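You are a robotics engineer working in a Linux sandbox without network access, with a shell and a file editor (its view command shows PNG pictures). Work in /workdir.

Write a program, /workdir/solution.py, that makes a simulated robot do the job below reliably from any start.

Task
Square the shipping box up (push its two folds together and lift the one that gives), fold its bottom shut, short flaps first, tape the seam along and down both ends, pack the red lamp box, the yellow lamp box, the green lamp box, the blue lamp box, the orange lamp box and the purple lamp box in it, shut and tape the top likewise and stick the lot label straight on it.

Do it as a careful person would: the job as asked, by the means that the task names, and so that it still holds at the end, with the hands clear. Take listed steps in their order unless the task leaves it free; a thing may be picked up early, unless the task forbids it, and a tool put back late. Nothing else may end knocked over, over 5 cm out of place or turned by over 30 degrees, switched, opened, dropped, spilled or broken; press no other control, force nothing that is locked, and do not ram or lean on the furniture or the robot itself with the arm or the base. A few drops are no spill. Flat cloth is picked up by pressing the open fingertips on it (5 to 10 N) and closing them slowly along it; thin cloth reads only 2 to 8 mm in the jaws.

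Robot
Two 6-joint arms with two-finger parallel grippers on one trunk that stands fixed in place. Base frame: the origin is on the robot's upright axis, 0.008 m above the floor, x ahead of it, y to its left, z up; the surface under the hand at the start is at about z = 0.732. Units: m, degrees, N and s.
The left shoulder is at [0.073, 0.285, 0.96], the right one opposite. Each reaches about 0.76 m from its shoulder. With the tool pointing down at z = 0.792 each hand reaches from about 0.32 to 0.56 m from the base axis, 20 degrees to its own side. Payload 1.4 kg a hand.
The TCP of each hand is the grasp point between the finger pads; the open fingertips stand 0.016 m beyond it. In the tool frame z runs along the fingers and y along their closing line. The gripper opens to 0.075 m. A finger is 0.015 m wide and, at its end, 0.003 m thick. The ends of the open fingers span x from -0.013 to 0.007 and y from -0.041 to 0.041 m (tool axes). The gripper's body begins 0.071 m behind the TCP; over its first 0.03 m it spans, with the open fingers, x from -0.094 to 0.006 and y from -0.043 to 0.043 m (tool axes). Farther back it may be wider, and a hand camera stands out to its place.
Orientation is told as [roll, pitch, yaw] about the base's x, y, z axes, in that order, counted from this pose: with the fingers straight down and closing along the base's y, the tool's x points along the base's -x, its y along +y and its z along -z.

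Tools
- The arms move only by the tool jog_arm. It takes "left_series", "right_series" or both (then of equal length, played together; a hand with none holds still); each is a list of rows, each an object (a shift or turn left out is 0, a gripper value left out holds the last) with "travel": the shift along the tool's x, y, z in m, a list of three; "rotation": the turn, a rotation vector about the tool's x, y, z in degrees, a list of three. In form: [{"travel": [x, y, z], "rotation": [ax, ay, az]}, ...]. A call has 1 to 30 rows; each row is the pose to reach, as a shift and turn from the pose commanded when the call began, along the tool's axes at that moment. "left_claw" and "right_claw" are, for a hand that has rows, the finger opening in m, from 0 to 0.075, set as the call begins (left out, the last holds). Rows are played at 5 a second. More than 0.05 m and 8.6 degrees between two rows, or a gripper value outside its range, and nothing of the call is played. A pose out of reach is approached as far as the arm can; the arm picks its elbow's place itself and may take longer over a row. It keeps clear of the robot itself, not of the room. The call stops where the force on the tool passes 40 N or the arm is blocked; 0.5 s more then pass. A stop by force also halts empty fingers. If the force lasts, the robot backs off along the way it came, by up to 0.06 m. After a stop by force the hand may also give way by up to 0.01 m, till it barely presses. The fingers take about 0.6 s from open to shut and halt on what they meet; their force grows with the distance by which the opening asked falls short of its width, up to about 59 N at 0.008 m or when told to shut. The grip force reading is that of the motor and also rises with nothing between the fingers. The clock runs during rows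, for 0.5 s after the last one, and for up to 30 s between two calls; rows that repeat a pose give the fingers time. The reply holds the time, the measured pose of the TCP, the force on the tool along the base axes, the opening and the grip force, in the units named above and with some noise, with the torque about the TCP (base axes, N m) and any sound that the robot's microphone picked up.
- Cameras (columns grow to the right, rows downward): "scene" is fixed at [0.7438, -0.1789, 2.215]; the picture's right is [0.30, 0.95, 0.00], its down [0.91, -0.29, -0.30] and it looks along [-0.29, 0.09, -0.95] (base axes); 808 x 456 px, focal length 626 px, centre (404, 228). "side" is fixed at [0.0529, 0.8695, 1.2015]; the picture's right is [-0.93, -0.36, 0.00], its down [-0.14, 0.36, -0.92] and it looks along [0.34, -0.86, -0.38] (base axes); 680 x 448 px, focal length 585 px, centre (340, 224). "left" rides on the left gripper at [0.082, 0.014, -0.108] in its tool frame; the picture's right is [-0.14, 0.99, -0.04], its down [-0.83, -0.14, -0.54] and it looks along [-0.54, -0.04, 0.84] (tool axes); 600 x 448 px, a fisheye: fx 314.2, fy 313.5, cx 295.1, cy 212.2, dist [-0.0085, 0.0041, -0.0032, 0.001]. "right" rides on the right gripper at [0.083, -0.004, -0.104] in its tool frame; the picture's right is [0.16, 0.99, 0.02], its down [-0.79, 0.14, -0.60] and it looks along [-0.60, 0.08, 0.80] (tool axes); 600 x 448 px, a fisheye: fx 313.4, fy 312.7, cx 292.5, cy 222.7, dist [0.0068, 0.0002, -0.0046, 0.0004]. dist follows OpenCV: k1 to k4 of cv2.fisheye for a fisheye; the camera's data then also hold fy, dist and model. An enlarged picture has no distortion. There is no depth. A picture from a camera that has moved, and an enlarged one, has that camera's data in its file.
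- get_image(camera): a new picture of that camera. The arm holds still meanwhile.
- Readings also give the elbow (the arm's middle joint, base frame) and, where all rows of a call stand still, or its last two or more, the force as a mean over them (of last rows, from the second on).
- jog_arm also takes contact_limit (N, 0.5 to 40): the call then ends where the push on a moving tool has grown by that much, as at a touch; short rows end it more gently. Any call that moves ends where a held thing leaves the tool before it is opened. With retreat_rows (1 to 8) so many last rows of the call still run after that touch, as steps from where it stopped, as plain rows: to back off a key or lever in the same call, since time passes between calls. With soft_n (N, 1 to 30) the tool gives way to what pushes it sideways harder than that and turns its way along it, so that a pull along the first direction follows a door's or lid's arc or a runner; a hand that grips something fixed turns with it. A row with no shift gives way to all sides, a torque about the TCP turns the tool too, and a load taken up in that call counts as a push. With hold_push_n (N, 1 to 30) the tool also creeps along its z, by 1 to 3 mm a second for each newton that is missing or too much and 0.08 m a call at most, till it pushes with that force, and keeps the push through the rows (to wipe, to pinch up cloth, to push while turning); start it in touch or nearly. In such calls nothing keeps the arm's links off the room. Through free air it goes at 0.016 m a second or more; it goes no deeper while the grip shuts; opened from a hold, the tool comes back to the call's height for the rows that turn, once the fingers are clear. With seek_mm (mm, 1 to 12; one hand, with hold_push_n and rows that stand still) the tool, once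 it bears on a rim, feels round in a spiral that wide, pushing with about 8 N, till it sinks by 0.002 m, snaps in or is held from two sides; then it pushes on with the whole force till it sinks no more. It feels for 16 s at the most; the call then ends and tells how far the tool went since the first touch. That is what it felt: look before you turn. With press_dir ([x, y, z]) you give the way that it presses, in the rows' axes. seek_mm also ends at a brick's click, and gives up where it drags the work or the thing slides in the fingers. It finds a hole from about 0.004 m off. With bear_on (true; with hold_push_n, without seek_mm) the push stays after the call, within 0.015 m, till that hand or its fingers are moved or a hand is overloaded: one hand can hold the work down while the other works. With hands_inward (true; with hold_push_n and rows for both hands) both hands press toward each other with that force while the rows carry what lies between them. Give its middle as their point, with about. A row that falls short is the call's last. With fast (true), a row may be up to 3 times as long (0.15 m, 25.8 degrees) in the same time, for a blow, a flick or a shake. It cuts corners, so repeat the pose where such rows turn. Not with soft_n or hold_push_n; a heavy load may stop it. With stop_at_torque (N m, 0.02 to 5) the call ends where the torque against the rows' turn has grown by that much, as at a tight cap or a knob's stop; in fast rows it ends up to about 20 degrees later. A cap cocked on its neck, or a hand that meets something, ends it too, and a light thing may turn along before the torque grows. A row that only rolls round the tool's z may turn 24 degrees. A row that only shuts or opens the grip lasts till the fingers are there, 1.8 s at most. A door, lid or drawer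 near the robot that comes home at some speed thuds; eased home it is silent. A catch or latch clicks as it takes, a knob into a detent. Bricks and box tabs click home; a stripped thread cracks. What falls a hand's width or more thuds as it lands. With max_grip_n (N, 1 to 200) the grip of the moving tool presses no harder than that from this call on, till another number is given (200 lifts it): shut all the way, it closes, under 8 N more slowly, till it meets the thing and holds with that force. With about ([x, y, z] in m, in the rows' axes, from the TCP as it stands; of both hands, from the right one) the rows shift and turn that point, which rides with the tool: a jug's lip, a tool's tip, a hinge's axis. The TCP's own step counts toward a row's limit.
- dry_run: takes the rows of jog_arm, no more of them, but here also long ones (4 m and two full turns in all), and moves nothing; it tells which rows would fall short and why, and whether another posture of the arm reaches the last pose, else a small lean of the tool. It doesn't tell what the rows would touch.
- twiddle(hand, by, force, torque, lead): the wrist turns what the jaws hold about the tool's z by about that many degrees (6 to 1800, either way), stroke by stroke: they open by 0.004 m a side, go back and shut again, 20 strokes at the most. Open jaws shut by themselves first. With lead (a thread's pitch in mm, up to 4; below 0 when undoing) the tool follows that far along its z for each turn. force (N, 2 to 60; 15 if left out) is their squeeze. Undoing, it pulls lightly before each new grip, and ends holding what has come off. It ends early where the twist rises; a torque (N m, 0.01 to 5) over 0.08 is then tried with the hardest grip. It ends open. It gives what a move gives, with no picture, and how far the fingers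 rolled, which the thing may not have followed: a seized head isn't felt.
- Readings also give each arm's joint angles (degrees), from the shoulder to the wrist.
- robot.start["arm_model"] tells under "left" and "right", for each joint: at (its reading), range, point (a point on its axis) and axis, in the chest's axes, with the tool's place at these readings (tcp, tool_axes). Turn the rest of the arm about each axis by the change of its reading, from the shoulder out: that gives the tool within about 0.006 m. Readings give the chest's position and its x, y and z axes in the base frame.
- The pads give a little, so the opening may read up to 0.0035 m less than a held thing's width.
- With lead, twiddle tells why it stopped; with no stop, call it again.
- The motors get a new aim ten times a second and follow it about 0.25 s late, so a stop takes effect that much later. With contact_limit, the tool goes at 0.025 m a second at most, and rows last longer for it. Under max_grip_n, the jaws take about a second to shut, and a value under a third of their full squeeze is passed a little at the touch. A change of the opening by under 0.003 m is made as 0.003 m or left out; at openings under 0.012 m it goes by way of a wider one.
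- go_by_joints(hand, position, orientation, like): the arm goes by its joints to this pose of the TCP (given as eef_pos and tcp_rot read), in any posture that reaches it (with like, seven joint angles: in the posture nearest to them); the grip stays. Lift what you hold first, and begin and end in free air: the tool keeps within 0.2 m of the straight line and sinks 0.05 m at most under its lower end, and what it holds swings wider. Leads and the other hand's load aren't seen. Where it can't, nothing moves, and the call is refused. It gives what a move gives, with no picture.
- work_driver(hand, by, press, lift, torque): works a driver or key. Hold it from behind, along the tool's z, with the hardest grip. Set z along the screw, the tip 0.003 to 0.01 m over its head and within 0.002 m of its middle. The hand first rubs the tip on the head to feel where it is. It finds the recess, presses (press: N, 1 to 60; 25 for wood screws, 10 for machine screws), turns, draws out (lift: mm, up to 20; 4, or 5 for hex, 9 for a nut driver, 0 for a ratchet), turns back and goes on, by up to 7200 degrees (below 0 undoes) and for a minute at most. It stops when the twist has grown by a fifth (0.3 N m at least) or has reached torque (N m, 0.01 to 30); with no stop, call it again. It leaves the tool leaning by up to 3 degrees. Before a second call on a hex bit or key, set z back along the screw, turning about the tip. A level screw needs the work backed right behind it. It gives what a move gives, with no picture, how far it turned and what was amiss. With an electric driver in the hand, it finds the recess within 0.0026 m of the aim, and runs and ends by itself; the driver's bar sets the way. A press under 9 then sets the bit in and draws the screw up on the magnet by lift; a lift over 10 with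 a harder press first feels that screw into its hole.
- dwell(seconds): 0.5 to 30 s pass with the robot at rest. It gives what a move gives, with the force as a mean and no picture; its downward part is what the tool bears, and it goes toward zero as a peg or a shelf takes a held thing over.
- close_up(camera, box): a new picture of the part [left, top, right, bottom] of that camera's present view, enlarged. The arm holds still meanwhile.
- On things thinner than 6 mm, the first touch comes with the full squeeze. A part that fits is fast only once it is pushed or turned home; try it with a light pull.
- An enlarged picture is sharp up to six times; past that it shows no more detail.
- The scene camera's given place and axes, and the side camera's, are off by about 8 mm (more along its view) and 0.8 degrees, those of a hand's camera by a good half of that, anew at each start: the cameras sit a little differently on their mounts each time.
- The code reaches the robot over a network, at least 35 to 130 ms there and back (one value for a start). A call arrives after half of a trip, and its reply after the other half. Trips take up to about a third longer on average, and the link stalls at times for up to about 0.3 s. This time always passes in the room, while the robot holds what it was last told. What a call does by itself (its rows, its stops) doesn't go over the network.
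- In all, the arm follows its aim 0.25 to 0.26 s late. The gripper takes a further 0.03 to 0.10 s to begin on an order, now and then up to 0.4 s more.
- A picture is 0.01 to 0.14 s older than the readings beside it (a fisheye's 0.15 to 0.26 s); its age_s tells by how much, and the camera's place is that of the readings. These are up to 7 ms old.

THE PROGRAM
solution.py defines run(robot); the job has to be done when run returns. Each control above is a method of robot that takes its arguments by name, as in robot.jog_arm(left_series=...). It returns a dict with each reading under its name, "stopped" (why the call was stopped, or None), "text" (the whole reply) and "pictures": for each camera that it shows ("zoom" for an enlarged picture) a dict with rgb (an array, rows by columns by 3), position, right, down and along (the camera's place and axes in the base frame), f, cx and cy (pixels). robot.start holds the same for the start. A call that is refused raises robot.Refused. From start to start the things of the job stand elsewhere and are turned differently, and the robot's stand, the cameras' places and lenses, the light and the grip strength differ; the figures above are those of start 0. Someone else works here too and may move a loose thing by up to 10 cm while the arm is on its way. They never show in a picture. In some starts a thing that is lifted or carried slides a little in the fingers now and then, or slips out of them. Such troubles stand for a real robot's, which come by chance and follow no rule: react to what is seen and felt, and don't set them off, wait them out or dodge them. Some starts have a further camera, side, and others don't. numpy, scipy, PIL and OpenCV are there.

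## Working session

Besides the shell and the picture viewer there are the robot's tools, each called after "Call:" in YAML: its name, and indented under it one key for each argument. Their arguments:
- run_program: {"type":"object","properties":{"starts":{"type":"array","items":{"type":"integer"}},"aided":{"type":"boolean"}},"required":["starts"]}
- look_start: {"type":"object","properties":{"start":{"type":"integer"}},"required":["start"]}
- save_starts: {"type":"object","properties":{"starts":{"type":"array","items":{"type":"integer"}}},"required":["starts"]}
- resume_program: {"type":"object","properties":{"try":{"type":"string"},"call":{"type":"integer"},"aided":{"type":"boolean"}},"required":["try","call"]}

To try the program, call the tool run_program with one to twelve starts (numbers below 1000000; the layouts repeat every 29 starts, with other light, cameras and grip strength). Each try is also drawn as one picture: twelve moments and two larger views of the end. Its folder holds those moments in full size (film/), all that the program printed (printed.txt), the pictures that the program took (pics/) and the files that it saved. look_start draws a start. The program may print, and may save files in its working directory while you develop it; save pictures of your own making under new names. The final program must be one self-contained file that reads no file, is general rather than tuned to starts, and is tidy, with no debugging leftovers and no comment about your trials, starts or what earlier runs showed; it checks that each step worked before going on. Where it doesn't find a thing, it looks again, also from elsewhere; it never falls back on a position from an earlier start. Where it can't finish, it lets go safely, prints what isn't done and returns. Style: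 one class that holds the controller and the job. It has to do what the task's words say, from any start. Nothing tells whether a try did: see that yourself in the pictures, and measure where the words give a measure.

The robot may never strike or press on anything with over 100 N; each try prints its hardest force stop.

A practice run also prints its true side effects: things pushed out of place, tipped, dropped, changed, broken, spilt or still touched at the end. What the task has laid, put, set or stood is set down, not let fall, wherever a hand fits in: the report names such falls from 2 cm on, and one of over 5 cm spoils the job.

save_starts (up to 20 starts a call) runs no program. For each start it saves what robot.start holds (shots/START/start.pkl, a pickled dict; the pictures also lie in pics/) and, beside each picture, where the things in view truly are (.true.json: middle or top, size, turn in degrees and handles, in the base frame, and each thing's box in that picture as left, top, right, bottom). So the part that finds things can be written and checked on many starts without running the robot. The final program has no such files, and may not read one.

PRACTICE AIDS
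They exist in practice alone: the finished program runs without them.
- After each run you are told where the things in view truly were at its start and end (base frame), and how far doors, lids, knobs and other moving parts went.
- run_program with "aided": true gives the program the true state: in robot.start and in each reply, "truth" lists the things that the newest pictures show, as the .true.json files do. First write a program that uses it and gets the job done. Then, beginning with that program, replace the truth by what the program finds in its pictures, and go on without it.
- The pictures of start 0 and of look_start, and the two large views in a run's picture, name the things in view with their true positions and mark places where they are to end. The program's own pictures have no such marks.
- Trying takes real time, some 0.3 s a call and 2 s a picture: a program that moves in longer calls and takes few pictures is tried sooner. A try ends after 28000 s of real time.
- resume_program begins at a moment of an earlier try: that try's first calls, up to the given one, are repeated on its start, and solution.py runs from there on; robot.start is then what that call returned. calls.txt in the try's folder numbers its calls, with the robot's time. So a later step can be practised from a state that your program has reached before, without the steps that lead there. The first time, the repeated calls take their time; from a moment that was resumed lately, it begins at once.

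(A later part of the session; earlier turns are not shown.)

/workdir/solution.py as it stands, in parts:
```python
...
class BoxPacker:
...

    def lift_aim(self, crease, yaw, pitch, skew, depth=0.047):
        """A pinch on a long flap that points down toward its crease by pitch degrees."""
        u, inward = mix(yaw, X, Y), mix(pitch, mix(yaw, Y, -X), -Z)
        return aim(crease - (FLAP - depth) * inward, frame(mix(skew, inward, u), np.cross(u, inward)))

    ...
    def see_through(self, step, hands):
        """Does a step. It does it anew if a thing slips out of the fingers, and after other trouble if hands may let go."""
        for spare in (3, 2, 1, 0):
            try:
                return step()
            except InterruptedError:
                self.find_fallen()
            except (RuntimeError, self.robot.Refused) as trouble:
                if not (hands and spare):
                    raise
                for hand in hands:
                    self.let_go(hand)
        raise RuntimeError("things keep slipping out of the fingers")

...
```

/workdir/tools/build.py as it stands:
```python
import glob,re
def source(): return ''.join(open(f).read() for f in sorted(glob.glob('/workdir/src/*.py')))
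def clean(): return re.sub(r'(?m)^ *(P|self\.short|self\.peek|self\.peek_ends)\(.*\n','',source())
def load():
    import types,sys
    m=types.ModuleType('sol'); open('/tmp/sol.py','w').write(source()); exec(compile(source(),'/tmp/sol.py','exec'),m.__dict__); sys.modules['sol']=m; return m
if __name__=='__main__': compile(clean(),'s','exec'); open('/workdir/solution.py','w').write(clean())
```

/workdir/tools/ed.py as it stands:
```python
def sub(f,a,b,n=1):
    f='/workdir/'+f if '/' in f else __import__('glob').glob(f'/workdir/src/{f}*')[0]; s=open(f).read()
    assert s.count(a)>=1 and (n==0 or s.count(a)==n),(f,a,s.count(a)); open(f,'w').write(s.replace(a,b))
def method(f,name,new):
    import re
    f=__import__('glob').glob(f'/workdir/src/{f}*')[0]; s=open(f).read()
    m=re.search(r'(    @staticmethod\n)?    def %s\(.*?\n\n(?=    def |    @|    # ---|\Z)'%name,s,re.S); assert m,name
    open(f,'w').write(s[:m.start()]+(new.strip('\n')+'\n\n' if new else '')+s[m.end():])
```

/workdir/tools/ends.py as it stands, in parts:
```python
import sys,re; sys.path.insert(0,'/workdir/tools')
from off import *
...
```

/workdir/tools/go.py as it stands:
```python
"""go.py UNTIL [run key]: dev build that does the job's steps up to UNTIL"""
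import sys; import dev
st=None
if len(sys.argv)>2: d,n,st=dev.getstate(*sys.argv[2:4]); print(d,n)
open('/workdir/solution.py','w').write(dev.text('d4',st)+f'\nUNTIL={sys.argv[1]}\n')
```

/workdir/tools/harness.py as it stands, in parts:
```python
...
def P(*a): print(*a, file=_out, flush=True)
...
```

```bash
cd /workdir; cat > /tmp/f1.py <<'E'
import sys; sys.path[:0]=['/workdir/tools']
from ed import *
sub('90','''except (RuntimeError, self.robot.Refused) as trouble:
                P("   ANEW", trouble)''','''except (RuntimeError, self.robot.Refused):
                P("   ANEW", __import__("sys").exc_info()[1])''')
sub('55','''    def lift_aim(self, crease,''','''    @staticmethod
    def lift_aim(crease,''')
E
./py /tmp/f1.py; grep -n "PEEK_ENDS" tools/*.py; sed -i 's/^PEEK_ENDS *= *False/PEEK_ENDS=True/' tools/harness.py; grep -n "PEEK_ENDS" tools/*.py; cat tools/ends.py; cd tools; ../py go.py 19; wc ../solution.py
```

```text
tools/harness.py:80:    if not PEEK_ENDS: return
tools/harness.py:86:Dev.peek_ends = _peek_ends; PEEK_ENDS = False
tools/harness.py:80:    if not PEEK_ENDS: return
tools/harness.py:86:Dev.peek_ends = _peek_ends; PEEK_ENDS = False
import sys,re; sys.path.insert(0,'/workdir/tools')
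from off import *
ims=[]
for run in sys.argv[1:]:
    b,V=replay(run); ns=[int(n) for n in re.findall(r'ENDPIC (\d+)',open(f'/workdir/runs/{run}/out.txt').read())]
    ims+=[label(cv2.resize(v.rgb[...,::-1],(320,240),interpolation=cv2.INTER_AREA),f'{run} {v.n}') for v in V if v.n in ns]
mont(ims,4)
  2353  15255 131484 ../solution.py
```

```bash
cd /workdir; sed -i 's/PEEK_ENDS = False/PEEK_ENDS = True/' tools/harness.py; sed -n 76,88p tools/harness.py; grep -n "peek_ends" src/*.py; cd tools; ../py go.py 19
```

```text
    try: main(s)
    except BaseException: P('ABORT', traceback.format_exc()[-900:])
    s.mark('end'); s.dump()
def _peek_ends(s):
    if not PEEK_ENDS: return
    for h in HANDS:
        pts = np.array([s.on_box(aim(vec(-SIDE[h] * .114, a, z), DOWN)).p for a in (-.05, .05) for z in (-.09, 0)])
        for q in s.viewpoints(h, pts - .035 * Z, 1, .22, -.8 * SIDE[h] * mix(s.places['box'][2], X, Y)):
            s.travel(h, s.pose_at(h, q), OPEN); s.look(h, pts); P('ENDPIC', s.n)
        s.stand_back(h)
Dev.peek_ends = _peek_ends; PEEK_ENDS = True
src/65_tape.py:245:        self.peek_ends()
```

Call:
run_program:
  starts: [250,251,252,253,254,255,256,257,258,259,260,261]
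  aided: true

```text
start 250: the program ran to its end; ended at 1190 s after 551 calls; force stops 0; side effects: none; picture: runs/146_start250/film.png
truly, at the start (base frame, m): shipping box middle [0.55, 0.106, 0.75], turned -106.0 degrees; red lamp box middle [0.498, -0.291, 0.791], turned -108.0 degrees; shipping box inside top [0.502, 0.12, 0.827], turned -106.0 degrees; yellow lamp box middle [0.398, -0.292, 0.791], turned -76.0 degrees; green lamp box middle [0.352, -0.22, 0.791], turned -98.0 degrees; blue lamp box middle [0.435, -0.175, 0.791], turned -139.0 degrees; orange lamp box middle [0.328, -0.353, 0.791], turned 1.0 degrees; purple lamp box middle [0.334, -0.421, 0.791], turned -109.0 degrees; lot label middle [0.476, 0.53, 0.823], turned -75.0 degrees; shipping box back bottom flap middle [0.418, -0.012, 0.759], turned to 0.0 degrees (shut 90.0, open 0.0); shipping box right bottom flap middle [0.412, -0.047, 0.753], turned to -0.0 degrees (shut 90.0, open 0.0); shipping box front bottom flap middle [0.459, 0.132, 0.75], turned to 0.0 degrees (shut 90.0, open 0.0); shipping box left bottom flap middle [0.473, 0.165, 0.757], turned to 0.0 degrees (shut 90.0, open 0.0); shipping box back wall middle [0.508, -0.038, 0.759], turned to 178.0 degrees (shut 90.0, open 0.0); shipping box left wall middle [0.559, 0.14, 0.757], turned to 2.0 degrees (shut 90.0, open 0.0); shipping box back top flap middle [0.598, -0.064, 0.759], turned to 0.0 degrees (shut 90.0, open 0.0)
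truly, at the end (base frame, m): shipping box middle [0.5, 0.099, 0.806], turned -65.0 degrees; red lamp box middle [0.447, 0.144, 0.798], turned -67.0 degrees; shipping box inside top [0.431, 0.066, 0.756], turned -65.0 degrees; yellow lamp box middle [0.505, 0.026, 0.798], turned 24.0 degrees; green lamp box middle [0.476, 0.087, 0.794], turned 114.0 degrees; blue lamp box middle [0.388, 0.12, 0.798], turned -157.0 degrees; orange lamp box middle [0.445, 0.001, 0.798], turned -157.0 degrees; purple lamp box middle [0.413, 0.062, 0.794], turned 24.0 degrees; lot label middle [0.463, 0.082, 0.863], turned -155.0 degrees; shipping box left top flap middle [0.4, 0.132, 0.858], turned to 89.8 degrees (shut 90.0, open 0.0); shipping box left wall middle [0.383, 0.166, 0.806], turned to 88.9 degrees (shut 90.0, open 0.0); packing tape roll middle [0.534, -0.518, 0.771], turned -16.0 degrees
truly, parts that move: shipping box back bottom flap turns from 90 (shut) to 0 (open) degrees: 0 at the start, -6.4 to 90.3 on the way, 90 at the end; shipping box right bottom flap turns from 90 (shut) to 0 (open) degrees: -0 at the start, -0 to 108.8 on the way, 89.7 at the end; shipping box front bottom flap turns from 90 (shut) to 0 (open) degrees: 0 at the start, -3.6 to 90.3 on the way, 90 at the end; shipping box left bottom flap turns from 90 (shut) to 0 (open) degrees: 0 at the start, 0 to 110.9 on the way, 89.7 at the end; shipping box back wall turns from 90 (shut) to 0 (open) degrees: 178 at the start, 45 to 178 on the way, 91.1 at the end; shipping box left wall turns from 90 (shut) to 0 (open) degrees: 2 at the start, 2 to 135 on the way, 88.9 at the end; shipping box back top flap turns from 90 (shut) to 0 (open) degrees: 0 at the start, -5.6 to 90.3 on the way, 90.1 at the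 end; shipping box left top flap turns from 90 (shut) to 0 (open) degrees: 0 at the start, 0 to 97.1 on the way, 89.8 at the end

start 251: the program ran to its end; ended at 1226 s after 553 calls; force stops 0; side effects: none; picture: runs/146_start251/film.png
truly, at the start (base frame, m): shipping box middle [0.512, 0.002, 0.746], turned -84.0 degrees; red lamp box middle [0.445, -0.462, 0.786], turned 54.0 degrees; shipping box inside top [0.462, -0.004, 0.823], turned -84.0 degrees; yellow lamp box middle [0.437, -0.373, 0.786], turned 71.0 degrees; green lamp box middle [0.312, -0.394, 0.786], turned 83.0 degrees; blue lamp box middle [0.448, -0.301, 0.786], turned -23.0 degrees; orange lamp box middle [0.346, -0.309, 0.786], turned 55.0 degrees; purple lamp box middle [0.622, -0.303, 0.786], turned -88.0 degrees; lot label middle [0.392, 0.461, 0.819], turned -93.0 degrees; shipping box left bottom flap middle [0.418, 0.027, 0.753], turned to 0.0 degrees (shut 90.0, open 0.0); shipping box front bottom flap middle [0.418, -0.009, 0.746], turned to 0.0 degrees (shut 90.0, open 0.0); shipping box back bottom flap middle [0.434, -0.158, 0.755], turned to 0.0 degrees (shut 90.0, open 0.0); shipping box left wall middle [0.508, 0.036, 0.753], turned to 2.0 degrees (shut 90.0, open 0.0); shipping box right bottom flap middle [0.442, -0.192, 0.749], turned to -0.0 degrees (shut 90.0, open 0.0); shipping box back wall middle [0.528, -0.148, 0.755], turned to 178.0 degrees (shut 90.0, open 0.0); packing tape roll middle [0.519, -0.61, 0.767], turned 41.0 degrees
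truly, at the end (base frame, m): shipping box middle [0.509, 0.055, 0.802], turned -59.0 degrees; red lamp box middle [0.445, 0.093, 0.793], turned 30.0 degrees; shipping box inside top [0.444, 0.015, 0.752], turned -59.0 degrees; yellow lamp box middle [0.521, -0.02, 0.793], turned -61.0 degrees; green lamp box middle [0.482, 0.036, 0.79], turned 122.0 degrees; blue lamp box middle [0.393, 0.063, 0.793], turned -150.0 degrees; orange lamp box middle [0.466, -0.053, 0.793], turned 122.0 degrees; purple lamp box middle [0.429, 0.005, 0.79], turned 122.0 degrees; lot label middle [0.479, 0.033, 0.859], turned -149.0 degrees; label feeder middle [0.43, 0.459, 0.782], turned -93.0 degrees; shipping box left wall middle [0.386, 0.108, 0.802], turned to 88.6 degrees (shut 90.0, open 0.0); shipping box left top flap middle [0.407, 0.076, 0.854], turned to 89.9 degrees (shut 90.0, open 0.0)
truly, parts that move: shipping box left bottom flap turns from 90 (shut) to 0 (open) degrees: 0 at the start, 0 to 110 on the way, 89.7 at the end; shipping box front bottom flap turns from 90 (shut) to 0 (open) degrees: 0 at the start, -6.7 to 90.3 on the way, 90 at the end; shipping box back bottom flap turns from 90 (shut) to 0 (open) degrees: 0 at the start, -5.9 to 90.3 on the way, 90 at the end; shipping box left wall turns from 90 (shut) to 0 (open) degrees: 2 at the start, 2 to 135 on the way, 88.6 at the end; shipping box right bottom flap turns from 90 (shut) to 0 (open) degrees: -0 at the start, -0 to 110.8 on the way, 89.7 at the end; shipping box back wall turns from 90 (shut) to 0 (open) degrees: 178 at the start, 45 to 178 on the way, 91.4 at the end; shipping box left top flap turns from 90 (shut) to 0 (open) degrees: 0 at the start, 0 to 99.9 on the way, 89.9 at the end;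 shipping box front top flap turns from 90 (shut) to 0 (open) degrees: 0 at the start, -0.9 to 90.3 on the way, 90.2 at the end

start 252: the program ran to its end; ended at 1337 s after 584 calls; force stops 0; side effects: none; picture: runs/146_start252/film.png
truly, at the start (base frame, m): shipping box middle [0.417, 0.18, 0.747], turned -86.0 degrees; red lamp box middle [0.336, -0.121, 0.786], turned -69.0 degrees; shipping box inside top [0.367, 0.177, 0.824], turned -86.0 degrees; yellow lamp box middle [0.578, -0.147, 0.786], turned -163.0 degrees; green lamp box middle [0.417, -0.139, 0.786], turned 76.0 degrees; blue lamp box middle [0.346, -0.195, 0.786], turned -71.0 degrees; orange lamp box middle [0.363, -0.388, 0.786], turned 24.0 degrees; purple lamp box middle [0.529, -0.235, 0.786], turned 114.0 degrees; lot label middle [0.336, 0.556, 0.82], turned -88.0 degrees; shipping box front bottom flap middle [0.323, 0.174, 0.747], turned to 0.0 degrees (shut 90.0, open 0.0); shipping box back bottom flap middle [0.333, 0.025, 0.756], turned to 0.0 degrees (shut 90.0, open 0.0); shipping box left bottom flap middle [0.325, 0.21, 0.753], turned to 0.0 degrees (shut 90.0, open 0.0); shipping box right bottom flap middle [0.339, -0.01, 0.75], turned to -0.0 degrees (shut 90.0, open 0.0); shipping box back wall middle [0.426, 0.031, 0.756], turned to 178.0 degrees (shut 90.0, open 0.0); shipping box left wall middle [0.415, 0.215, 0.753], turned to 2.0 degrees (shut 90.0, open 0.0); shipping box front top flap middle [0.51, 0.186, 0.747], turned to 0.0 degrees (shut 90.0, open 0.0)
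truly, at the end (base frame, m): shipping box middle [0.521, 0.08, 0.803], turned -71.0 degrees; red lamp box middle [0.47, 0.129, 0.794], turned 18.0 degrees; shipping box inside top [0.449, 0.054, 0.753], turned -71.0 degrees; yellow lamp box middle [0.513, 0.007, 0.794], turned -163.0 degrees; green lamp box middle [0.492, 0.072, 0.79], turned -161.0 degrees; blue lamp box middle [0.407, 0.109, 0.794], turned -163.0 degrees; orange lamp box middle [0.453, -0.012, 0.794], turned -162.0 degrees; purple lamp box middle [0.428, 0.054, 0.79], turned 108.0 degrees; lot label middle [0.482, 0.066, 0.86], turned -160.0 degrees; packing tape roll middle [0.514, -0.441, 0.768], turned 18.0 degrees; shipping box left top flap middle [0.425, 0.122, 0.854], turned to 89.9 degrees (shut 90.0, open 0.0)
truly, parts that move: shipping box front bottom flap turns from 90 (shut) to 0 (open) degrees: 0 at the start, -4.4 to 90.3 on the way, 90 at the end; shipping box back bottom flap turns from 90 (shut) to 0 (open) degrees: 0 at the start, -6.7 to 90.3 on the way, 90 at the end; shipping box left bottom flap turns from 90 (shut) to 0 (open) degrees: 0 at the start, 0 to 109.7 on the way, 89.7 at the end; shipping box right bottom flap turns from 90 (shut) to 0 (open) degrees: -0 at the start, -0 to 109.5 on the way, 89.7 at the end; shipping box back wall turns from 90 (shut) to 0 (open) degrees: 178 at the start, 45 to 178 on the way, 91.1 at the end; shipping box left wall turns from 90 (shut) to 0 (open) degrees: 2 at the start, 2 to 135 on the way, 88.9 at the end; shipping box front top flap turns from 90 (shut) to 0 (open) degrees: 0 at the start, -0.5 to 90.3 on the way, 90.2 at the end; shipping box left top flap turns from 90 (shut) to 0 (open) degrees: 0 at the start, 0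 to 99.7 on the way, 89.9 at the end

start 253: the program ran to its end; ended at 1280 s after 573 calls; force stops 0; side effects: none; picture: runs/146_start253/film.png
truly, at the start (base frame, m): shipping box middle [0.452, 0.175, 0.739], turned -85.0 degrees; red lamp box middle [0.458, -0.165, 0.78], turned 148.0 degrees; shipping box inside top [0.402, 0.17, 0.815], turned -85.0 degrees; yellow lamp box middle [0.374, -0.138, 0.78], turned 112.0 degrees; green lamp box middle [0.309, -0.271, 0.78], turned 2.0 degrees; blue lamp box middle [0.422, -0.228, 0.78], turned -78.0 degrees; orange lamp box middle [0.316, -0.38, 0.78], turned -110.0 degrees; purple lamp box middle [0.551, -0.207, 0.78], turned 60.0 degrees; lot label middle [0.471, 0.555, 0.812], turned -73.0 degrees; shipping box front bottom flap middle [0.358, 0.166, 0.739], turned to 0.0 degrees (shut 90.0, open 0.0); shipping box left bottom flap middle [0.359, 0.201, 0.745], turned to 0.0 degrees (shut 90.0, open 0.0); shipping box back bottom flap middle [0.372, 0.017, 0.748], turned to 0.0 degrees (shut 90.0, open 0.0); shipping box left wall middle [0.449, 0.209, 0.745], turned to 2.0 degrees (shut 90.0, open 0.0); shipping box back wall middle [0.465, 0.025, 0.748], turned to 178.0 degrees (shut 90.0, open 0.0); shipping box left top flap middle [0.538, 0.218, 0.745], turned to 0.0 degrees (shut 90.0, open 0.0); shipping box front top flap middle [0.545, 0.183, 0.739], turned to 0.0 degrees (shut 90.0, open 0.0)
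truly, at the end (base frame, m): shipping box middle [0.532, 0.075, 0.794], turned -70.0 degrees; red lamp box middle [0.478, 0.129, 0.787], turned 18.0 degrees; shipping box inside top [0.46, 0.049, 0.745], turned -70.0 degrees; yellow lamp box middle [0.527, 0.0, 0.787], turned -73.0 degrees; green lamp box middle [0.504, 0.064, 0.784], turned 21.0 degrees; blue lamp box middle [0.42, 0.11, 0.787], turned -162.0 degrees; orange lamp box middle [0.472, -0.018, 0.787], turned 18.0 degrees; purple lamp box middle [0.443, 0.048, 0.784], turned -70.0 degrees; lot label middle [0.494, 0.06, 0.852], turned -160.0 degrees; packing tape roll middle [0.488, -0.475, 0.761], turned 21.0 degrees
truly, parts that move: shipping box front bottom flap turns from 90 (shut) to 0 (open) degrees: 0 at the start, -5 to 90.3 on the way, 90 at the end; shipping box left bottom flap turns from 90 (shut) to 0 (open) degrees: 0 at the start, 0 to 108.7 on the way, 89.7 at the end; shipping box back bottom flap turns from 90 (shut) to 0 (open) degrees: 0 at the start, -6 to 90.3 on the way, 90 at the end; shipping box left wall turns from 90 (shut) to 0 (open) degrees: 2 at the start, 2 to 135 on the way, 89 at the end; shipping box back wall turns from 90 (shut) to 0 (open) degrees: 178 at the start, 45 to 178 on the way, 91 at the end; shipping box left top flap turns from 90 (shut) to 0 (open) degrees: 0 at the start, 0 to 98.7 on the way, 89.8 at the end; shipping box front top flap turns from 90 (shut) to 0 (open) degrees: 0 at the start, -0.6 to 90.3 on the way, 90.1 at the end; shipping box back top flap turns from 90 (shut) to 0 (open) degrees: 0 at the start, -5.4 to 90.3 on the way, 89.9 at the end

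start 254: the program ran to its end; ended at 1308 s after 569 calls; force stops 0; side effects: none; picture: runs/146_start254/film.png
truly, at the start (base frame, m): red lamp box middle [0.641, -0.19, 0.778], turned 123.0 degrees; shipping box inside top [0.467, 0.16, 0.813], turned -70.0 degrees; yellow lamp box middle [0.604, -0.34, 0.778], turned -70.0 degrees; green lamp box middle [0.609, -0.123, 0.778], turned 75.0 degrees; blue lamp box middle [0.534, -0.281, 0.778], turned 120.0 degrees; orange lamp box middle [0.437, -0.16, 0.778], turned 161.0 degrees; purple lamp box middle [0.429, -0.283, 0.778], turned 83.0 degrees; lot label middle [0.41, 0.549, 0.809], turned -83.0 degrees; shipping box left bottom flap middle [0.417, 0.18, 0.742], turned to 0.0 degrees (shut 90.0, open 0.0); shipping box front bottom flap middle [0.426, 0.145, 0.736], turned to 0.0 degrees (shut 90.0, open 0.0); shipping box back bottom flap middle [0.476, 0.004, 0.745], turned to 0.0 degrees (shut 90.0, open 0.0); shipping box right bottom flap middle [0.492, -0.027, 0.739], turned to -0.0 degrees (shut 90.0, open 0.0); shipping box left wall middle [0.502, 0.21, 0.742], turned to 2.0 degrees (shut 90.0, open 0.0); shipping box back wall middle [0.565, 0.036, 0.745], turned to 178.0 degrees (shut 90.0, open 0.0)
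truly, at the end (base frame, m): shipping box middle [0.543, 0.077, 0.792], turned -73.0 degrees; red lamp box middle [0.496, 0.129, 0.785], turned -165.0 degrees; shipping box inside top [0.469, 0.054, 0.742], turned -73.0 degrees; yellow lamp box middle [0.535, 0.004, 0.785], turned 16.0 degrees; green lamp box middle [0.514, 0.067, 0.781], turned 107.0 degrees; blue lamp box middle [0.431, 0.117, 0.785], turned 105.0 degrees; orange lamp box middle [0.471, -0.015, 0.785], turned 15.0 degrees; purple lamp box middle [0.449, 0.051, 0.781], turned 107.0 degrees; lot label middle [0.505, 0.064, 0.849], turned -164.0 degrees; label feeder middle [0.447, 0.554, 0.772], turned -83.0 degrees; shipping box left wall middle [0.437, 0.16, 0.792], turned to 88.9 degrees (shut 90.0, open 0.0); shipping box left top flap middle [0.449, 0.124, 0.843], turned to 89.9 degrees (shut 90.0, open 0.0); blue tape gun middle [0.498, 0.384, 0.763], turned 44.0 degrees; shipping box back top flap middle [0.433, 0.041, 0.847], turned to 90.2 degrees (shut 90.0, open 0.0)
truly, parts that move: shipping box left bottom flap turns from 90 (shut) to 0 (open) degrees: 0 at the start, 0 to 109.5 on the way, 89.7 at the end; shipping box front bottom flap turns from 90 (shut) to 0 (open) degrees: 0 at the start, -6 to 90.3 on the way, 90 at the end; shipping box back bottom flap turns from 90 (shut) to 0 (open) degrees: 0 at the start, -5.4 to 90.3 on the way, 90 at the end; shipping box right bottom flap turns from 90 (shut) to 0 (open) degrees: -0 at the start, -0 to 109.1 on the way, 89.7 at the end; shipping box left wall turns from 90 (shut) to 0 (open) degrees: 2 at the start, 2 to 135 on the way, 88.9 at the end; shipping box back wall turns from 90 (shut) to 0 (open) degrees: 178 at the start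, 45 to 178 on the way, 91.1 at the end; shipping box left top flap turns from 90 (shut) to 0 (open) degrees: 0 at the start, 0 to 100.1 on the way, 89.9 at the end; shipping box front top flap turns from 90 (shut) to 0 (open) degrees: 0 at the start, -0.9 to 90.3 on the way, 90.2 at the end

start 255: the program ran to its end; ended at 1403 s after 617 calls; force stops 0; side effects: none; picture: runs/146_start255/film.png
truly, at the start (base frame, m): shipping box middle [0.568, 0.148, 0.751], turned -121.0 degrees; red lamp box middle [0.73, -0.129, 0.792], turned -106.0 degrees; shipping box inside top [0.525, 0.174, 0.828], turned -121.0 degrees; yellow lamp box middle [0.415, -0.121, 0.792], turned -74.0 degrees; green lamp box middle [0.561, -0.339, 0.792], turned -98.0 degrees; blue lamp box middle [0.601, -0.173, 0.792], turned 29.0 degrees; orange lamp box middle [0.47, -0.193, 0.792], turned -64.0 degrees; purple lamp box middle [0.419, -0.292, 0.792], turned 19.0 degrees; lot label middle [0.531, 0.581, 0.824], turned -98.0 degrees; shipping box back bottom flap middle [0.41, 0.069, 0.76], turned to 0.0 degrees (shut 90.0, open 0.0); shipping box right bottom flap middle [0.395, 0.037, 0.754], turned to -0.0 degrees (shut 90.0, open 0.0); shipping box front bottom flap middle [0.487, 0.197, 0.751], turned to 0.0 degrees (shut 90.0, open 0.0); shipping box back wall middle [0.49, 0.02, 0.76], turned to 178.0 degrees (shut 90.0, open 0.0); shipping box left bottom flap middle [0.509, 0.225, 0.758], turned to 0.0 degrees (shut 90.0, open 0.0); shipping box right wall middle [0.471, -0.01, 0.754], turned to 2.0 degrees (shut 90.0, open 0.0); shipping box left wall middle [0.586, 0.178, 0.758], turned to 2.0 degrees (shut 90.0, open 0.0)
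truly, at the end (base frame, m): shipping box middle [0.513, 0.095, 0.807], turned -70.0 degrees; red lamp box middle [0.466, 0.143, 0.799], turned -73.0 degrees; shipping box inside top [0.441, 0.068, 0.757], turned -70.0 degrees; yellow lamp box middle [0.51, 0.021, 0.799], turned 107.0 degrees; green lamp box middle [0.489, 0.083, 0.795], turned -160.0 degrees; blue lamp box middle [0.404, 0.124, 0.799], turned -162.0 degrees; orange lamp box middle [0.448, -0.001, 0.799], turned 18.0 degrees; purple lamp box middle [0.424, 0.07, 0.795], turned 19.0 degrees; lot label middle [0.474, 0.08, 0.864], turned -160.0 degrees; shipping box left top flap middle [0.416, 0.136, 0.859], turned to 89.8 degrees (shut 90.0, open 0.0); shipping box left wall middle [0.402, 0.172, 0.807], turned to 88.9 degrees (shut 90.0, open 0.0); shipping box back top flap middle [0.405, 0.052, 0.862], turned to 90.1 degrees (shut 90.0, open 0.0)
truly, parts that move: shipping box back bottom flap turns from 90 (shut) to 0 (open) degrees: 0 at the start, -6.1 to 90.3 on the way, 90 at the end; shipping box right bottom flap turns from 90 (shut) to 0 (open) degrees: -0 at the start, -0.1 to 110 on the way, 89.7 at the end; shipping box front bottom flap turns from 90 (shut) to 0 (open) degrees: 0 at the start, -5.9 to 90.3 on the way, 90 at the end; shipping box back wall turns from 90 (shut) to 0 (open) degrees: 178 at the start, 45 to 178 on the way, 91.1 at the end; shipping box left bottom flap turns from 90 (shut) to 0 (open) degrees: 0 at the start, 0 to 109.4 on the way, 89.7 at the end; shipping box right wall turns from 90 (shut) to 0 (open) degrees: 2 at the start, 2 to 91.7 on the way, 88.9 at the end; shipping box left wall turns from 90 (shut) to 0 (open) degrees: 2 at the start, 2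 to 135 on the way, 88.9 at the end; shipping box left top flap turns from 90 (shut) to 0 (open) degrees: 0 at the start, 0 to 97.3 on the way, 89.8 at the end

start 256: the program ran to its end; ended at 1379 s after 644 calls; force stops 0; side effects: none; picture: runs/146_start256/film.png
truly, at the start (base frame, m): shipping box middle [0.407, 0.103, 0.749], turned -56.0 degrees; red lamp box middle [0.529, -0.314, 0.791], turned 161.0 degrees; shipping box inside top [0.366, 0.076, 0.826], turned -56.0 degrees; yellow lamp box middle [0.328, -0.182, 0.791], turned -52.0 degrees; green lamp box middle [0.443, -0.212, 0.791], turned -85.0 degrees; blue lamp box middle [0.44, -0.333, 0.791], turned -79.0 degrees; orange lamp box middle [0.356, -0.468, 0.791], turned 104.0 degrees; purple lamp box middle [0.333, -0.292, 0.791], turned -156.0 degrees; lot label middle [0.44, 0.53, 0.822], turned -79.0 degrees; shipping box left bottom flap middle [0.313, 0.083, 0.756], turned to 0.0 degrees (shut 90.0, open 0.0); shipping box front bottom flap middle [0.329, 0.051, 0.749], turned to 0.0 degrees (shut 90.0, open 0.0); shipping box left wall middle [0.388, 0.133, 0.756], turned to 2.0 degrees (shut 90.0, open 0.0); shipping box back bottom flap middle [0.413, -0.073, 0.758], turned to 0.0 degrees (shut 90.0, open 0.0); shipping box left top flap middle [0.462, 0.183, 0.756], turned to 0.0 degrees (shut 90.0, open 0.0); shipping box back wall middle [0.491, -0.021, 0.758], turned to 178.0 degrees (shut 90.0, open 0.0); shipping box front top flap middle [0.485, 0.156, 0.749], turned to 0.0 degrees (shut 90.0, open 0.0)
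truly, at the end (base frame, m): shipping box middle [0.489, 0.136, 0.805], turned -59.0 degrees; red lamp box middle [0.429, 0.172, 0.798], turned -150.0 degrees; shipping box inside top [0.423, 0.096, 0.755], turned -59.0 degrees; yellow lamp box middle [0.498, 0.055, 0.798], turned 120.0 degrees; green lamp box middle [0.461, 0.114, 0.794], turned 32.0 degrees; blue lamp box middle [0.374, 0.144, 0.798], turned 120.0 degrees; orange lamp box middle [0.441, 0.029, 0.798], turned -54.0 degrees; purple lamp box middle [0.406, 0.089, 0.794], turned -149.0 degrees; lot label middle [0.44, 0.53, 0.822], turned -79.0 degrees; shipping box front top flap middle [0.456, 0.116, 0.86], turned to 90.0 degrees (shut 90.0, open 0.0); shipping box left top flap middle [0.387, 0.157, 0.857], turned to 89.7 degrees (shut 90.0, open 0.0); blue tape gun middle [0.43, 0.373, 0.776], turned 0.0 degrees; shipping box left wall middle [0.366, 0.189, 0.805], turned to 87.7 degrees (shut 90.0, open 0.0); shipping box back top flap middle [0.393, 0.071, 0.861], turned to 89.5 degrees (shut 90.0, open 0.0); shipping box front bottom flap middle [0.456, 0.116, 0.749], turned to 90.0 degrees (shut 90.0, open 0.0); shipping box left bottom flap middle [0.387, 0.157, 0.753], turned to 89.7 degrees (shut 90.0, open 0.0)
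truly, parts that move: shipping box left bottom flap turns from 90 (shut) to 0 (open) degrees: 0 at the start, 0 to 113.1 on the way, 89.7 at the end; shipping box front bottom flap turns from 90 (shut) to 0 (open) degrees: 0 at the start, -6.2 to 90.3 on the way, 90 at the end; shipping box left wall turns from 90 (shut) to 0 (open) degrees: 2 at the start, 2 to 135 on the way, 87.7 at the end; shipping box back bottom flap turns from 90 (shut) to 0 (open) degrees: 0 at the start, -7.5 to 90.3 on the way, 90 at the end; shipping box left top flap turns from 90 (shut) to 0 (open) degrees: 0 at the start, 0 to 100.7 on the way, 89.7 at the end; shipping box back wall turns from 90 (shut) to 0 (open) degrees: 178 at the start, 45 to 178 on the way, 92.3 at the end; shipping box front top flap turns from 90 (shut) to 0 (open) degrees: 0 at the start, -1.9 to 90.3 on the way, 90 at the end; shipping box back top flap turns from 90 (shut) to 0 (open) degrees: 0 at the start, -3.9 to 90.3 on the way, 89.5 at the end

start 257: the program ran to its end; ended at 1170 s after 541 calls; force stops 0; side effects: none; picture: runs/146_start257/film.png
truly, at the start (base frame, m): red lamp box middle [0.474, -0.3, 0.787], turned 140.0 degrees; shipping box inside top [0.365, 0.136, 0.822], turned -95.0 degrees; yellow lamp box middle [0.375, -0.303, 0.787], turned 31.0 degrees; green lamp box middle [0.611, -0.287, 0.787], turned 124.0 degrees; blue lamp box middle [0.523, -0.224, 0.787], turned 98.0 degrees; orange lamp box middle [0.46, -0.384, 0.787], turned 76.0 degrees; purple lamp box middle [0.351, -0.198, 0.787], turned 171.0 degrees; lot label middle [0.382, 0.511, 0.819], turned -81.0 degrees; shipping box back bottom flap middle [0.307, -0.009, 0.755],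 turned to 0.0 degrees (shut 90.0, open 0.0); shipping box front bottom flap middle [0.321, 0.14, 0.746], turned to 0.0 degrees (shut 90.0, open 0.0); shipping box right bottom flap middle [0.307, -0.045, 0.748], turned to -0.0 degrees (shut 90.0, open 0.0); shipping box left bottom flap middle [0.328, 0.174, 0.752], turned to 0.0 degrees (shut 90.0, open 0.0); shipping box back wall middle [0.4, -0.018, 0.755], turned to 178.0 degrees (shut 90.0, open 0.0); shipping box left wall middle [0.418, 0.166, 0.752], turned to 2.0 degrees (shut 90.0, open 0.0); shipping box back top flap middle [0.493, -0.027, 0.755], turned to 0.0 degrees (shut 90.0, open 0.0); shipping box right top flap middle [0.486, -0.062, 0.748], turned to -0.0 degrees (shut 90.0, open 0.0)
truly, at the end (base frame, m): shipping box middle [0.521, 0.084, 0.801], turned -70.0 degrees; red lamp box middle [0.47, 0.133, 0.794], turned 19.0 degrees; shipping box inside top [0.449, 0.057, 0.752], turned -70.0 degrees; yellow lamp box middle [0.523, 0.005, 0.794], turned -159.0 degrees; green lamp box middle [0.494, 0.073, 0.79], turned 21.0 degrees; blue lamp box middle [0.409, 0.113, 0.794], turned -71.0 degrees; orange lamp box middle [0.463, -0.019, 0.794], turned -69.0 degrees; purple lamp box middle [0.431, 0.048, 0.791], turned -69.0 degrees; lot label middle [0.484, 0.067, 0.859], turned -160.0 degrees; label feeder middle [0.42, 0.517, 0.781], turned -81.0 degrees; blue tape gun middle [0.467, 0.329, 0.773], turned 31.0 degrees; shipping box right top flap middle [0.474, -0.014, 0.853], turned to 89.9 degrees (shut 90.0, open 0.0); shipping box left wall middle [0.41, 0.16, 0.801], turned to 88.4 degrees (shut 90.0, open 0.0); shipping box left top flap middle [0.425, 0.125, 0.853], turned to 89.9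 degrees (shut 90.0, open 0.0); shipping box back top flap middle [0.414, 0.04, 0.857], turned to 90.2 degrees (shut 90.0, open 0.0); shipping box back wall middle [0.378, 0.027, 0.801], turned to 91.6 degrees (shut 90.0, open 0.0)
truly, parts that move: shipping box back bottom flap turns from 90 (shut) to 0 (open) degrees: 0 at the start, -9.8 to 90.3 on the way, 90 at the end; shipping box front bottom flap turns from 90 (shut) to 0 (open) degrees: 0 at the start, -5.3 to 90.3 on the way, 90 at the end; shipping box right bottom flap turns from 90 (shut) to 0 (open) degrees: -0 at the start, -0 to 111.1 on the way, 89.7 at the end; shipping box left bottom flap turns from 90 (shut) to 0 (open) degrees: 0 at the start, 0 to 110.3 on the way, 89.7 at the end; shipping box back wall turns from 90 (shut) to 0 (open) degrees: 178 at the start, 45 to 178 on the way, 91.6 at the end; shipping box left wall turns from 90 (shut) to 0 (open) degrees: 2 at the start, 2 to 135 on the way, 88.4 at the end; shipping box back top flap turns from 90 (shut) to 0 (open) degrees: 0 at the start, -4.5 to 90.3 on the way, 90.2 at the end; shipping box right top flap turns from 90 (shut) to 0 (open) degrees: -0 at the start, -0 to 97.7 on the way, 89.9 at the end

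start 258: the program ran to its end; ended at 1196 s after 544 calls; force stops 0; side effects: none; picture: runs/146_start258/film.png
truly, at the start (base frame, m): shipping box middle [0.467, 0.145, 0.738], turned -88.0 degrees; red lamp box middle [0.34, -0.25, 0.779], turned -153.0 degrees; shipping box inside top [0.418, 0.144, 0.815], turned -88.0 degrees; yellow lamp box middle [0.37, -0.418, 0.779], turned 113.0 degrees; green lamp box middle [0.334, -0.144, 0.779], turned 92.0 degrees; blue lamp box middle [0.535, -0.141, 0.779], turned -76.0 degrees; orange lamp box middle [0.356, -0.336, 0.779], turned 160.0 degrees; purple lamp box middle [0.495, -0.291, 0.779], turned -51.0 degrees; lot label middle [0.41, 0.568, 0.811], turned -86.0 degrees; shipping box front bottom flap middle [0.373, 0.142, 0.738], turned to 0.0 degrees (shut 90.0, open 0.0); shipping box back bottom flap middle [0.379, -0.008, 0.747], turned to 0.0 degrees (shut 90.0, open 0.0); shipping box left bottom flap middle [0.376, 0.177, 0.745], turned to 0.0 degrees (shut 90.0, open 0.0); shipping box right bottom flap middle [0.384, -0.043, 0.741], turned to -0.0 degrees (shut 90.0, open 0.0); shipping box left wall middle [0.466, 0.181, 0.745], turned to 2.0 degrees (shut 90.0, open 0.0); shipping box back wall middle [0.473, -0.004, 0.747], turned to 178.0 degrees (shut 90.0, open 0.0); shipping box left top flap middle [0.556, 0.184, 0.745], turned to 0.0 degrees (shut 90.0, open 0.0)
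truly, at the end (base frame, m): shipping box middle [0.527, 0.083, 0.794], turned -72.0 degrees; red lamp box middle [0.475, 0.133, 0.786], turned 105.0 degrees; shipping box inside top [0.453, 0.06, 0.744], turned -72.0 degrees; yellow lamp box middle [0.52, 0.008, 0.786], turned -76.0 degrees; green lamp box middle [0.496, 0.07, 0.782], turned -163.0 degrees; blue lamp box middle [0.418, 0.116, 0.786], turned -75.0 degrees; orange lamp box middle [0.459, -0.011, 0.786], turned -75.0 degrees; purple lamp box middle [0.436, 0.055, 0.782], turned 17.0 degrees; lot label middle [0.491, 0.073, 0.851], turned -162.0 degrees; blue tape gun middle [0.409, 0.388, 0.765], turned 9.0 degrees; shipping box left top flap middle [0.432, 0.129, 0.846], turned to 89.8 degrees (shut 90.0, open 0.0); shipping box left wall middle [0.42, 0.165, 0.794], turned to 88.8 degrees (shut 90.0, open 0.0); shipping box right top flap middle [0.476, -0.012, 0.846], turned to 89.8 degrees (shut 90.0, open 0.0); label feeder middle [0.448, 0.571, 0.774], turned -86.0 degrees; shipping box back top flap middle [0.417, 0.046, 0.85], turned to 90.1 degrees (shut 90.0, open 0.0); shipping box back wall middle [0.381, 0.034, 0.794], turned to 91.2 degrees (shut 90.0, open 0.0)
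truly, parts that move: shipping box front bottom flap turns from 90 (shut) to 0 (open) degrees: 0 at the start, -5.9 to 90.3 on the way, 90 at the end; shipping box back bottom flap turns from 90 (shut) to 0 (open) degrees: 0 at the start, -5.3 to 90.3 on the way, 90 at the end; shipping box left bottom flap turns from 90 (shut) to 0 (open) degrees: 0 at the start, 0 to 110.8 on the way, 89.7 at the end; shipping box right bottom flap turns from 90 (shut) to 0 (open) degrees: -0 at the start, -0 to 110.5 on the way, 89.7 at the end; shipping box left wall turns from 90 (shut) to 0 (open) degrees: 2 at the start, 2 to 135 on the way, 88.8 at the end; shipping box back wall turns from 90 (shut) to 0 (open) degrees: 178 at the start, 45 to 178 on the way, 91.2 at the end; shipping box left top flap turns from 90 (shut) to 0 (open) degrees: 0 at the start, 0 to 101.9 on the way, 89.8 at the end; shipping box back top flap turns from 90 (shut) to 0 (open) degrees: 0 at the start, -7.7 to 90.3 on the way, 90.1 at the end

start 259: the program ran to its end; ended at 1214 s after 558 calls; force stops 0; side effects: none; picture: runs/146_start259/film.png
truly, at the start (base frame, m): shipping box middle [0.45, 0.141, 0.733], turned -85.0 degrees; red lamp box middle [0.367, -0.471, 0.774], turned 109.0 degrees; shipping box inside top [0.401, 0.137, 0.81], turned -85.0 degrees; yellow lamp box middle [0.318, -0.257, 0.774], turned -66.0 degrees; green lamp box middle [0.384, -0.158, 0.774], turned 149.0 degrees; blue lamp box middle [0.294, -0.392, 0.774], turned -113.0 degrees; orange lamp box middle [0.481, -0.243, 0.774], turned -67.0 degrees; purple lamp box middle [0.445, -0.394, 0.774], turned 94.0 degrees; lot label middle [0.357, 0.53, 0.806], turned -109.0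 degrees; shipping box back bottom flap middle [0.369, -0.016, 0.742], turned to 0.0 degrees (shut 90.0, open 0.0); shipping box front bottom flap middle [0.357, 0.133, 0.733], turned to 0.0 degrees (shut 90.0, open 0.0); shipping box left bottom flap middle [0.357, 0.169, 0.74], turned to 0.0 degrees (shut 90.0, open 0.0); shipping box back wall middle [0.463, -0.008, 0.742], turned to 178.0 degrees (shut 90.0, open 0.0); shipping box left wall middle [0.447, 0.176, 0.74], turned to 2.0 degrees (shut 90.0, open 0.0); shipping box back top flap middle [0.556, 0.0, 0.742], turned to -0.0 degrees (shut 90.0, open 0.0); shipping box front top flap middle [0.544, 0.149, 0.733], turned to 0.0 degrees (shut 90.0, open 0.0)
truly, at the end (base frame, m): shipping box middle [0.537, 0.081, 0.789], turned -71.0 degrees; red lamp box middle [0.488, 0.134, 0.782], turned 17.0 degrees; shipping box inside top [0.464, 0.057, 0.739], turned -71.0 degrees; yellow lamp box middle [0.534, 0.006, 0.782], turned -72.0 degrees; green lamp box middle [0.512, 0.07, 0.778], turned -160.0 degrees; blue lamp box middle [0.431, 0.111, 0.782], turned 105.0 degrees; orange lamp box middle [0.473, -0.011, 0.782], turned 106.0 degrees; purple lamp box middle [0.449, 0.056, 0.778], turned 108.0 degrees; lot label middle [0.502, 0.068, 0.846], turned -161.0 degrees; label feeder middle [0.392, 0.518, 0.769], turned -109.0 degrees; blue tape gun middle [0.444, 0.34, 0.76], turned 5.0 degrees; shipping box right top flap middle [0.488, -0.014, 0.841], turned to 89.9 degrees (shut 90.0, open 0.0); shipping box back top flap middle [0.428, 0.042, 0.844], turned to 90.2 degrees (shut 90.0, open 0.0); shipping box left wall middle [0.429, 0.161, 0.789], turned to 89.0 degrees (shut 90.0, open 0.0); shipping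 box left top flap middle [0.441, 0.125, 0.841], turned to 89.9 degrees (shut 90.0, open 0.0); shipping box back wall middle [0.392, 0.03, 0.789], turned to 91.0 degrees (shut 90.0, open 0.0)
truly, parts that move: shipping box back bottom flap turns from 90 (shut) to 0 (open) degrees: 0 at the start, -8.7 to 90.3 on the way, 90 at the end; shipping box front bottom flap turns from 90 (shut) to 0 (open) degrees: 0 at the start, -4.8 to 90.3 on the way, 90 at the end; shipping box left bottom flap turns from 90 (shut) to 0 (open) degrees: 0 at the start, 0 to 111 on the way, 89.7 at the end; shipping box back wall turns from 90 (shut) to 0 (open) degrees: 178 at the start, 45 to 178 on the way, 91 at the end; shipping box left wall turns from 90 (shut) to 0 (open) degrees: 2 at the start, 2 to 135 on the way, 89 at the end; shipping box back top flap turns from 90 (shut) to 0 (open) degrees: -0 at the start, -2.7 to 90.3 on the way, 90.2 at the end; shipping box front top flap turns from 90 (shut) to 0 (open) degrees: 0 at the start, -0.5 to 90.3 on the way, 90.2 at the end; shipping box left top flap turns from 90 (shut) to 0 (open) degrees: 0 at the start, 0 to 101.2 on the way, 89.9 at the end

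start 260: the program ran to its end; ended at 805 s after 382 calls; force stops 3, the hardest at 40 N; side effects: none; picture: runs/146_start260/film.png
truly, at the start (base frame, m): red lamp box middle [0.352, -0.347, 0.774], turned -15.0 degrees; shipping box inside top [0.429, 0.048, 0.809], turned -80.0 degrees; yellow lamp box middle [0.314, -0.181, 0.774], turned -121.0 degrees; green lamp box middle [0.488, -0.255, 0.774], turned -57.0 degrees; blue lamp box middle [0.396, -0.416, 0.774], turned -96.0 degrees; orange lamp box middle [0.487, -0.495, 0.774], turned 102.0 degrees; purple lamp box middle [0.335, -0.487, 0.774], turned 58.0 degrees; lot label middle [0.405, 0.457, 0.805], turned -112.0 degrees; shipping box left bottom flap middle [0.383, 0.076, 0.738], turned to 0.0 degrees (shut 90.0, open 0.0); shipping box front bottom flap middle [0.385, 0.041, 0.732], turned to 0.0 degrees (shut 90.0, open 0.0); shipping box back bottom flap middle [0.411, -0.107, 0.741], turned to 0.0 degrees (shut 90.0, open 0.0); shipping box left wall middle [0.472, 0.091, 0.738], turned to 2.0 degrees (shut 90.0, open 0.0); shipping box right bottom flap middle [0.421, -0.141, 0.735], turned to -0.0 degrees (shut 90.0, open 0.0); blue tape gun middle [0.404, 0.244, 0.759], turned 6.0 degrees; shipping box back wall middle [0.504, -0.091, 0.741], turned to 178.0 degrees (shut 90.0, open 0.0); shipping box right wall middle [0.51, -0.126, 0.735], turned to 2.0 degrees (shut 90.0, open 0.0)
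truly, at the end (base frame, m): shipping box middle [0.474, 0.119, 0.788], turned -53.0 degrees; red lamp box middle [0.411, 0.148, 0.781], turned -144.0 degrees; shipping box inside top [0.413, 0.073, 0.738], turned -53.0 degrees; yellow lamp box middle [0.314, -0.181, 0.774], turned -121.0 degrees; green lamp box middle [0.488, -0.255, 0.774], turned -57.0 degrees; blue lamp box middle [0.396, -0.416, 0.774], turned -96.0 degrees; orange lamp box middle [0.487, -0.495, 0.774], turned 102.0 degrees; purple lamp box middle [0.335, -0.487, 0.774], turned 58.0 degrees; lot label middle [0.405, 0.457, 0.805], turned -112.0 degrees; sealed stock case middle [0.827, -0.477, 0.814], turned -99.0 degrees; shipping box left top flap middle [0.348, 0.158, 0.878], turned to 1.3 degrees (shut 90.0, open 0.0); box leaflet middle [0.786, 0.005, 0.863], turned -84.0 degrees; label feeder middle [0.44, 0.443, 0.768], turned -112.0 degrees; shipping box left wall middle [0.347, 0.159, 0.788], turned to 87.4 degrees (shut 90.0, open 0.0); shipping box right top flap middle [0.483, -0.019, 0.878], turned to -0.0 degrees (shut 90.0, open 0.0); packing tape roll middle [0.502, -0.589, 0.753], turned -12.0 degrees
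truly, parts that move: shipping box left bottom flap turns from 90 (shut) to 0 (open) degrees: 0 at the start, 0 to 108.7 on the way, 89.9 at the end; shipping box front bottom flap turns from 90 (shut) to 0 (open) degrees: 0 at the start, -5.6 to 90.3 on the way, 90.2 at the end; shipping box back bottom flap turns from 90 (shut) to 0 (open) degrees: 0 at the start, -4.6 to 90.3 on the way, 90.2 at the end; shipping box left wall turns from 90 (shut) to 0 (open) degrees: 2 at the start, 2 to 135 on the way, 87.4 at the end; shipping box right bottom flap turns from 90 (shut) to 0 (open) degrees: -0 at the start, -0 to 110.3 on the way, 89.9 at the end; shipping box back wall turns from 90 (shut) to 0 (open) degrees: 178 at the start, 45 to 178 on the way, 92.6 at the end; shipping box right wall turns from 90 (shut) to 0 (open) degrees: 2 at the start, 2 to 135 on the way, 87.4 at the end; shipping box left top flap turns from 90 (shut) to 0 (open) degrees: 0 at the start, 0 to 1.6 on the way, 1.3 at the end

start 261: the program ran to its end; ended at 1225 s after 609 calls; force stops 0; side effects: none; picture: runs/146_start261/film.png
truly, at the start (base frame, m): shipping box middle [0.376, 0.024, 0.733], turned -95.0 degrees; red lamp box middle [0.451, -0.424, 0.774], turned 109.0 degrees; shipping box inside top [0.327, 0.028, 0.81], turned -95.0 degrees; yellow lamp box middle [0.371, -0.567, 0.774], turned -118.0 degrees; green lamp box middle [0.291, -0.366, 0.774], turned -100.0 degrees; blue lamp box middle [0.374, -0.293, 0.774], turned -75.0 degrees; orange lamp box middle [0.566, -0.272, 0.774], turned 73.0 degrees; purple lamp box middle [0.455, -0.336, 0.774], turned -155.0 degrees; lot label middle [0.386, 0.468, 0.806], turned -91.0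 degrees; shipping box front bottom flap middle [0.283, 0.032, 0.733], turned to 0.0 degrees (shut 90.0, open 0.0); shipping box left bottom flap middle [0.289, 0.066, 0.74], turned to 0.0 degrees (shut 90.0, open 0.0); shipping box back bottom flap middle [0.271, -0.118, 0.742], turned to 0.0 degrees (shut 90.0, open 0.0); shipping box left wall middle [0.379, 0.059, 0.74], turned to 2.0 degrees (shut 90.0, open 0.0); shipping box right bottom flap middle [0.272, -0.153, 0.736], turned to -0.0 degrees (shut 90.0, open 0.0); shipping box back wall middle [0.364, -0.125, 0.742], turned to 178.0 degrees (shut 90.0, open 0.0); shipping box left top flap middle [0.469, 0.052, 0.74], turned to 0.0 degrees (shut 90.0, open 0.0)
truly, at the end (base frame, m): shipping box middle [0.509, -0.03, 0.789], turned -63.0 degrees; red lamp box middle [0.452, 0.017, 0.781], turned 27.0 degrees; shipping box inside top [0.44, -0.065, 0.739], turned -63.0 degrees; yellow lamp box middle [0.516, -0.103, 0.781], turned 26.0 degrees; green lamp box middle [0.485, -0.043, 0.777], turned -64.0 degrees; blue lamp box middle [0.398, -0.014, 0.781], turned 116.0 degrees; orange lamp box middle [0.458, -0.13, 0.781], turned -63.0 degrees; purple lamp box middle [0.427, -0.069, 0.778], turned -64.0 degrees; lot label middle [0.475, -0.049, 0.846], turned -153.0 degrees; shipping box back top flap middle [0.407, -0.084, 0.844], turned to 90.2 degrees (shut 90.0, open 0.0); shipping box back wall middle [0.373, -0.101, 0.789], turned to 90.5 degrees (shut 90.0, open 0.0); shipping box right top flap middle [0.474, -0.131, 0.841], turned to 89.9 degrees (shut 90.0, open 0.0); shipping box left top flap middle [0.407, 0.0, 0.841], turned to 89.9 degrees (shut 90.0, open 0.0); shipping box right wall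 middle [0.492, -0.165, 0.789], turned to 89.5 degrees (shut 90.0, open 0.0); shipping box front top flap middle [0.475, -0.048, 0.844], turned to 90.2 degrees (shut 90.0, open 0.0); shipping box back bottom flap middle [0.407, -0.084, 0.733], turned to 90.0 degrees (shut 90.0, open 0.0)
truly, parts that move: shipping box front bottom flap turns from 90 (shut) to 0 (open) degrees: 0 at the start, -14.4 to 90.3 on the way, 90 at the end; shipping box left bottom flap turns from 90 (shut) to 0 (open) degrees: 0 at the start, 0 to 114.8 on the way, 89.7 at the end; shipping box back bottom flap turns from 90 (shut) to 0 (open) degrees: 0 at the start, -9.6 to 90.3 on the way, 90 at the end; shipping box left wall turns from 90 (shut) to 0 (open) degrees: 2 at the start, 2 to 135 on the way, 89.5 at the end; shipping box right bottom flap turns from 90 (shut) to 0 (open) degrees: -0 at the start, -0 to 113.8 on the way, 89.7 at the end; shipping box back wall turns from 90 (shut) to 0 (open) degrees: 178 at the start, 45 to 178 on the way, 90.5 at the end; shipping box left top flap turns from 90 (shut) to 0 (open) degrees: 0 at the start, 0 to 100.5 on the way, 89.9 at the end; shipping box back top flap turns from 90 (shut) to 0 (open) degrees: 0 at the start, -5.3 to 90.3 on the way, 90.2 at the end
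```

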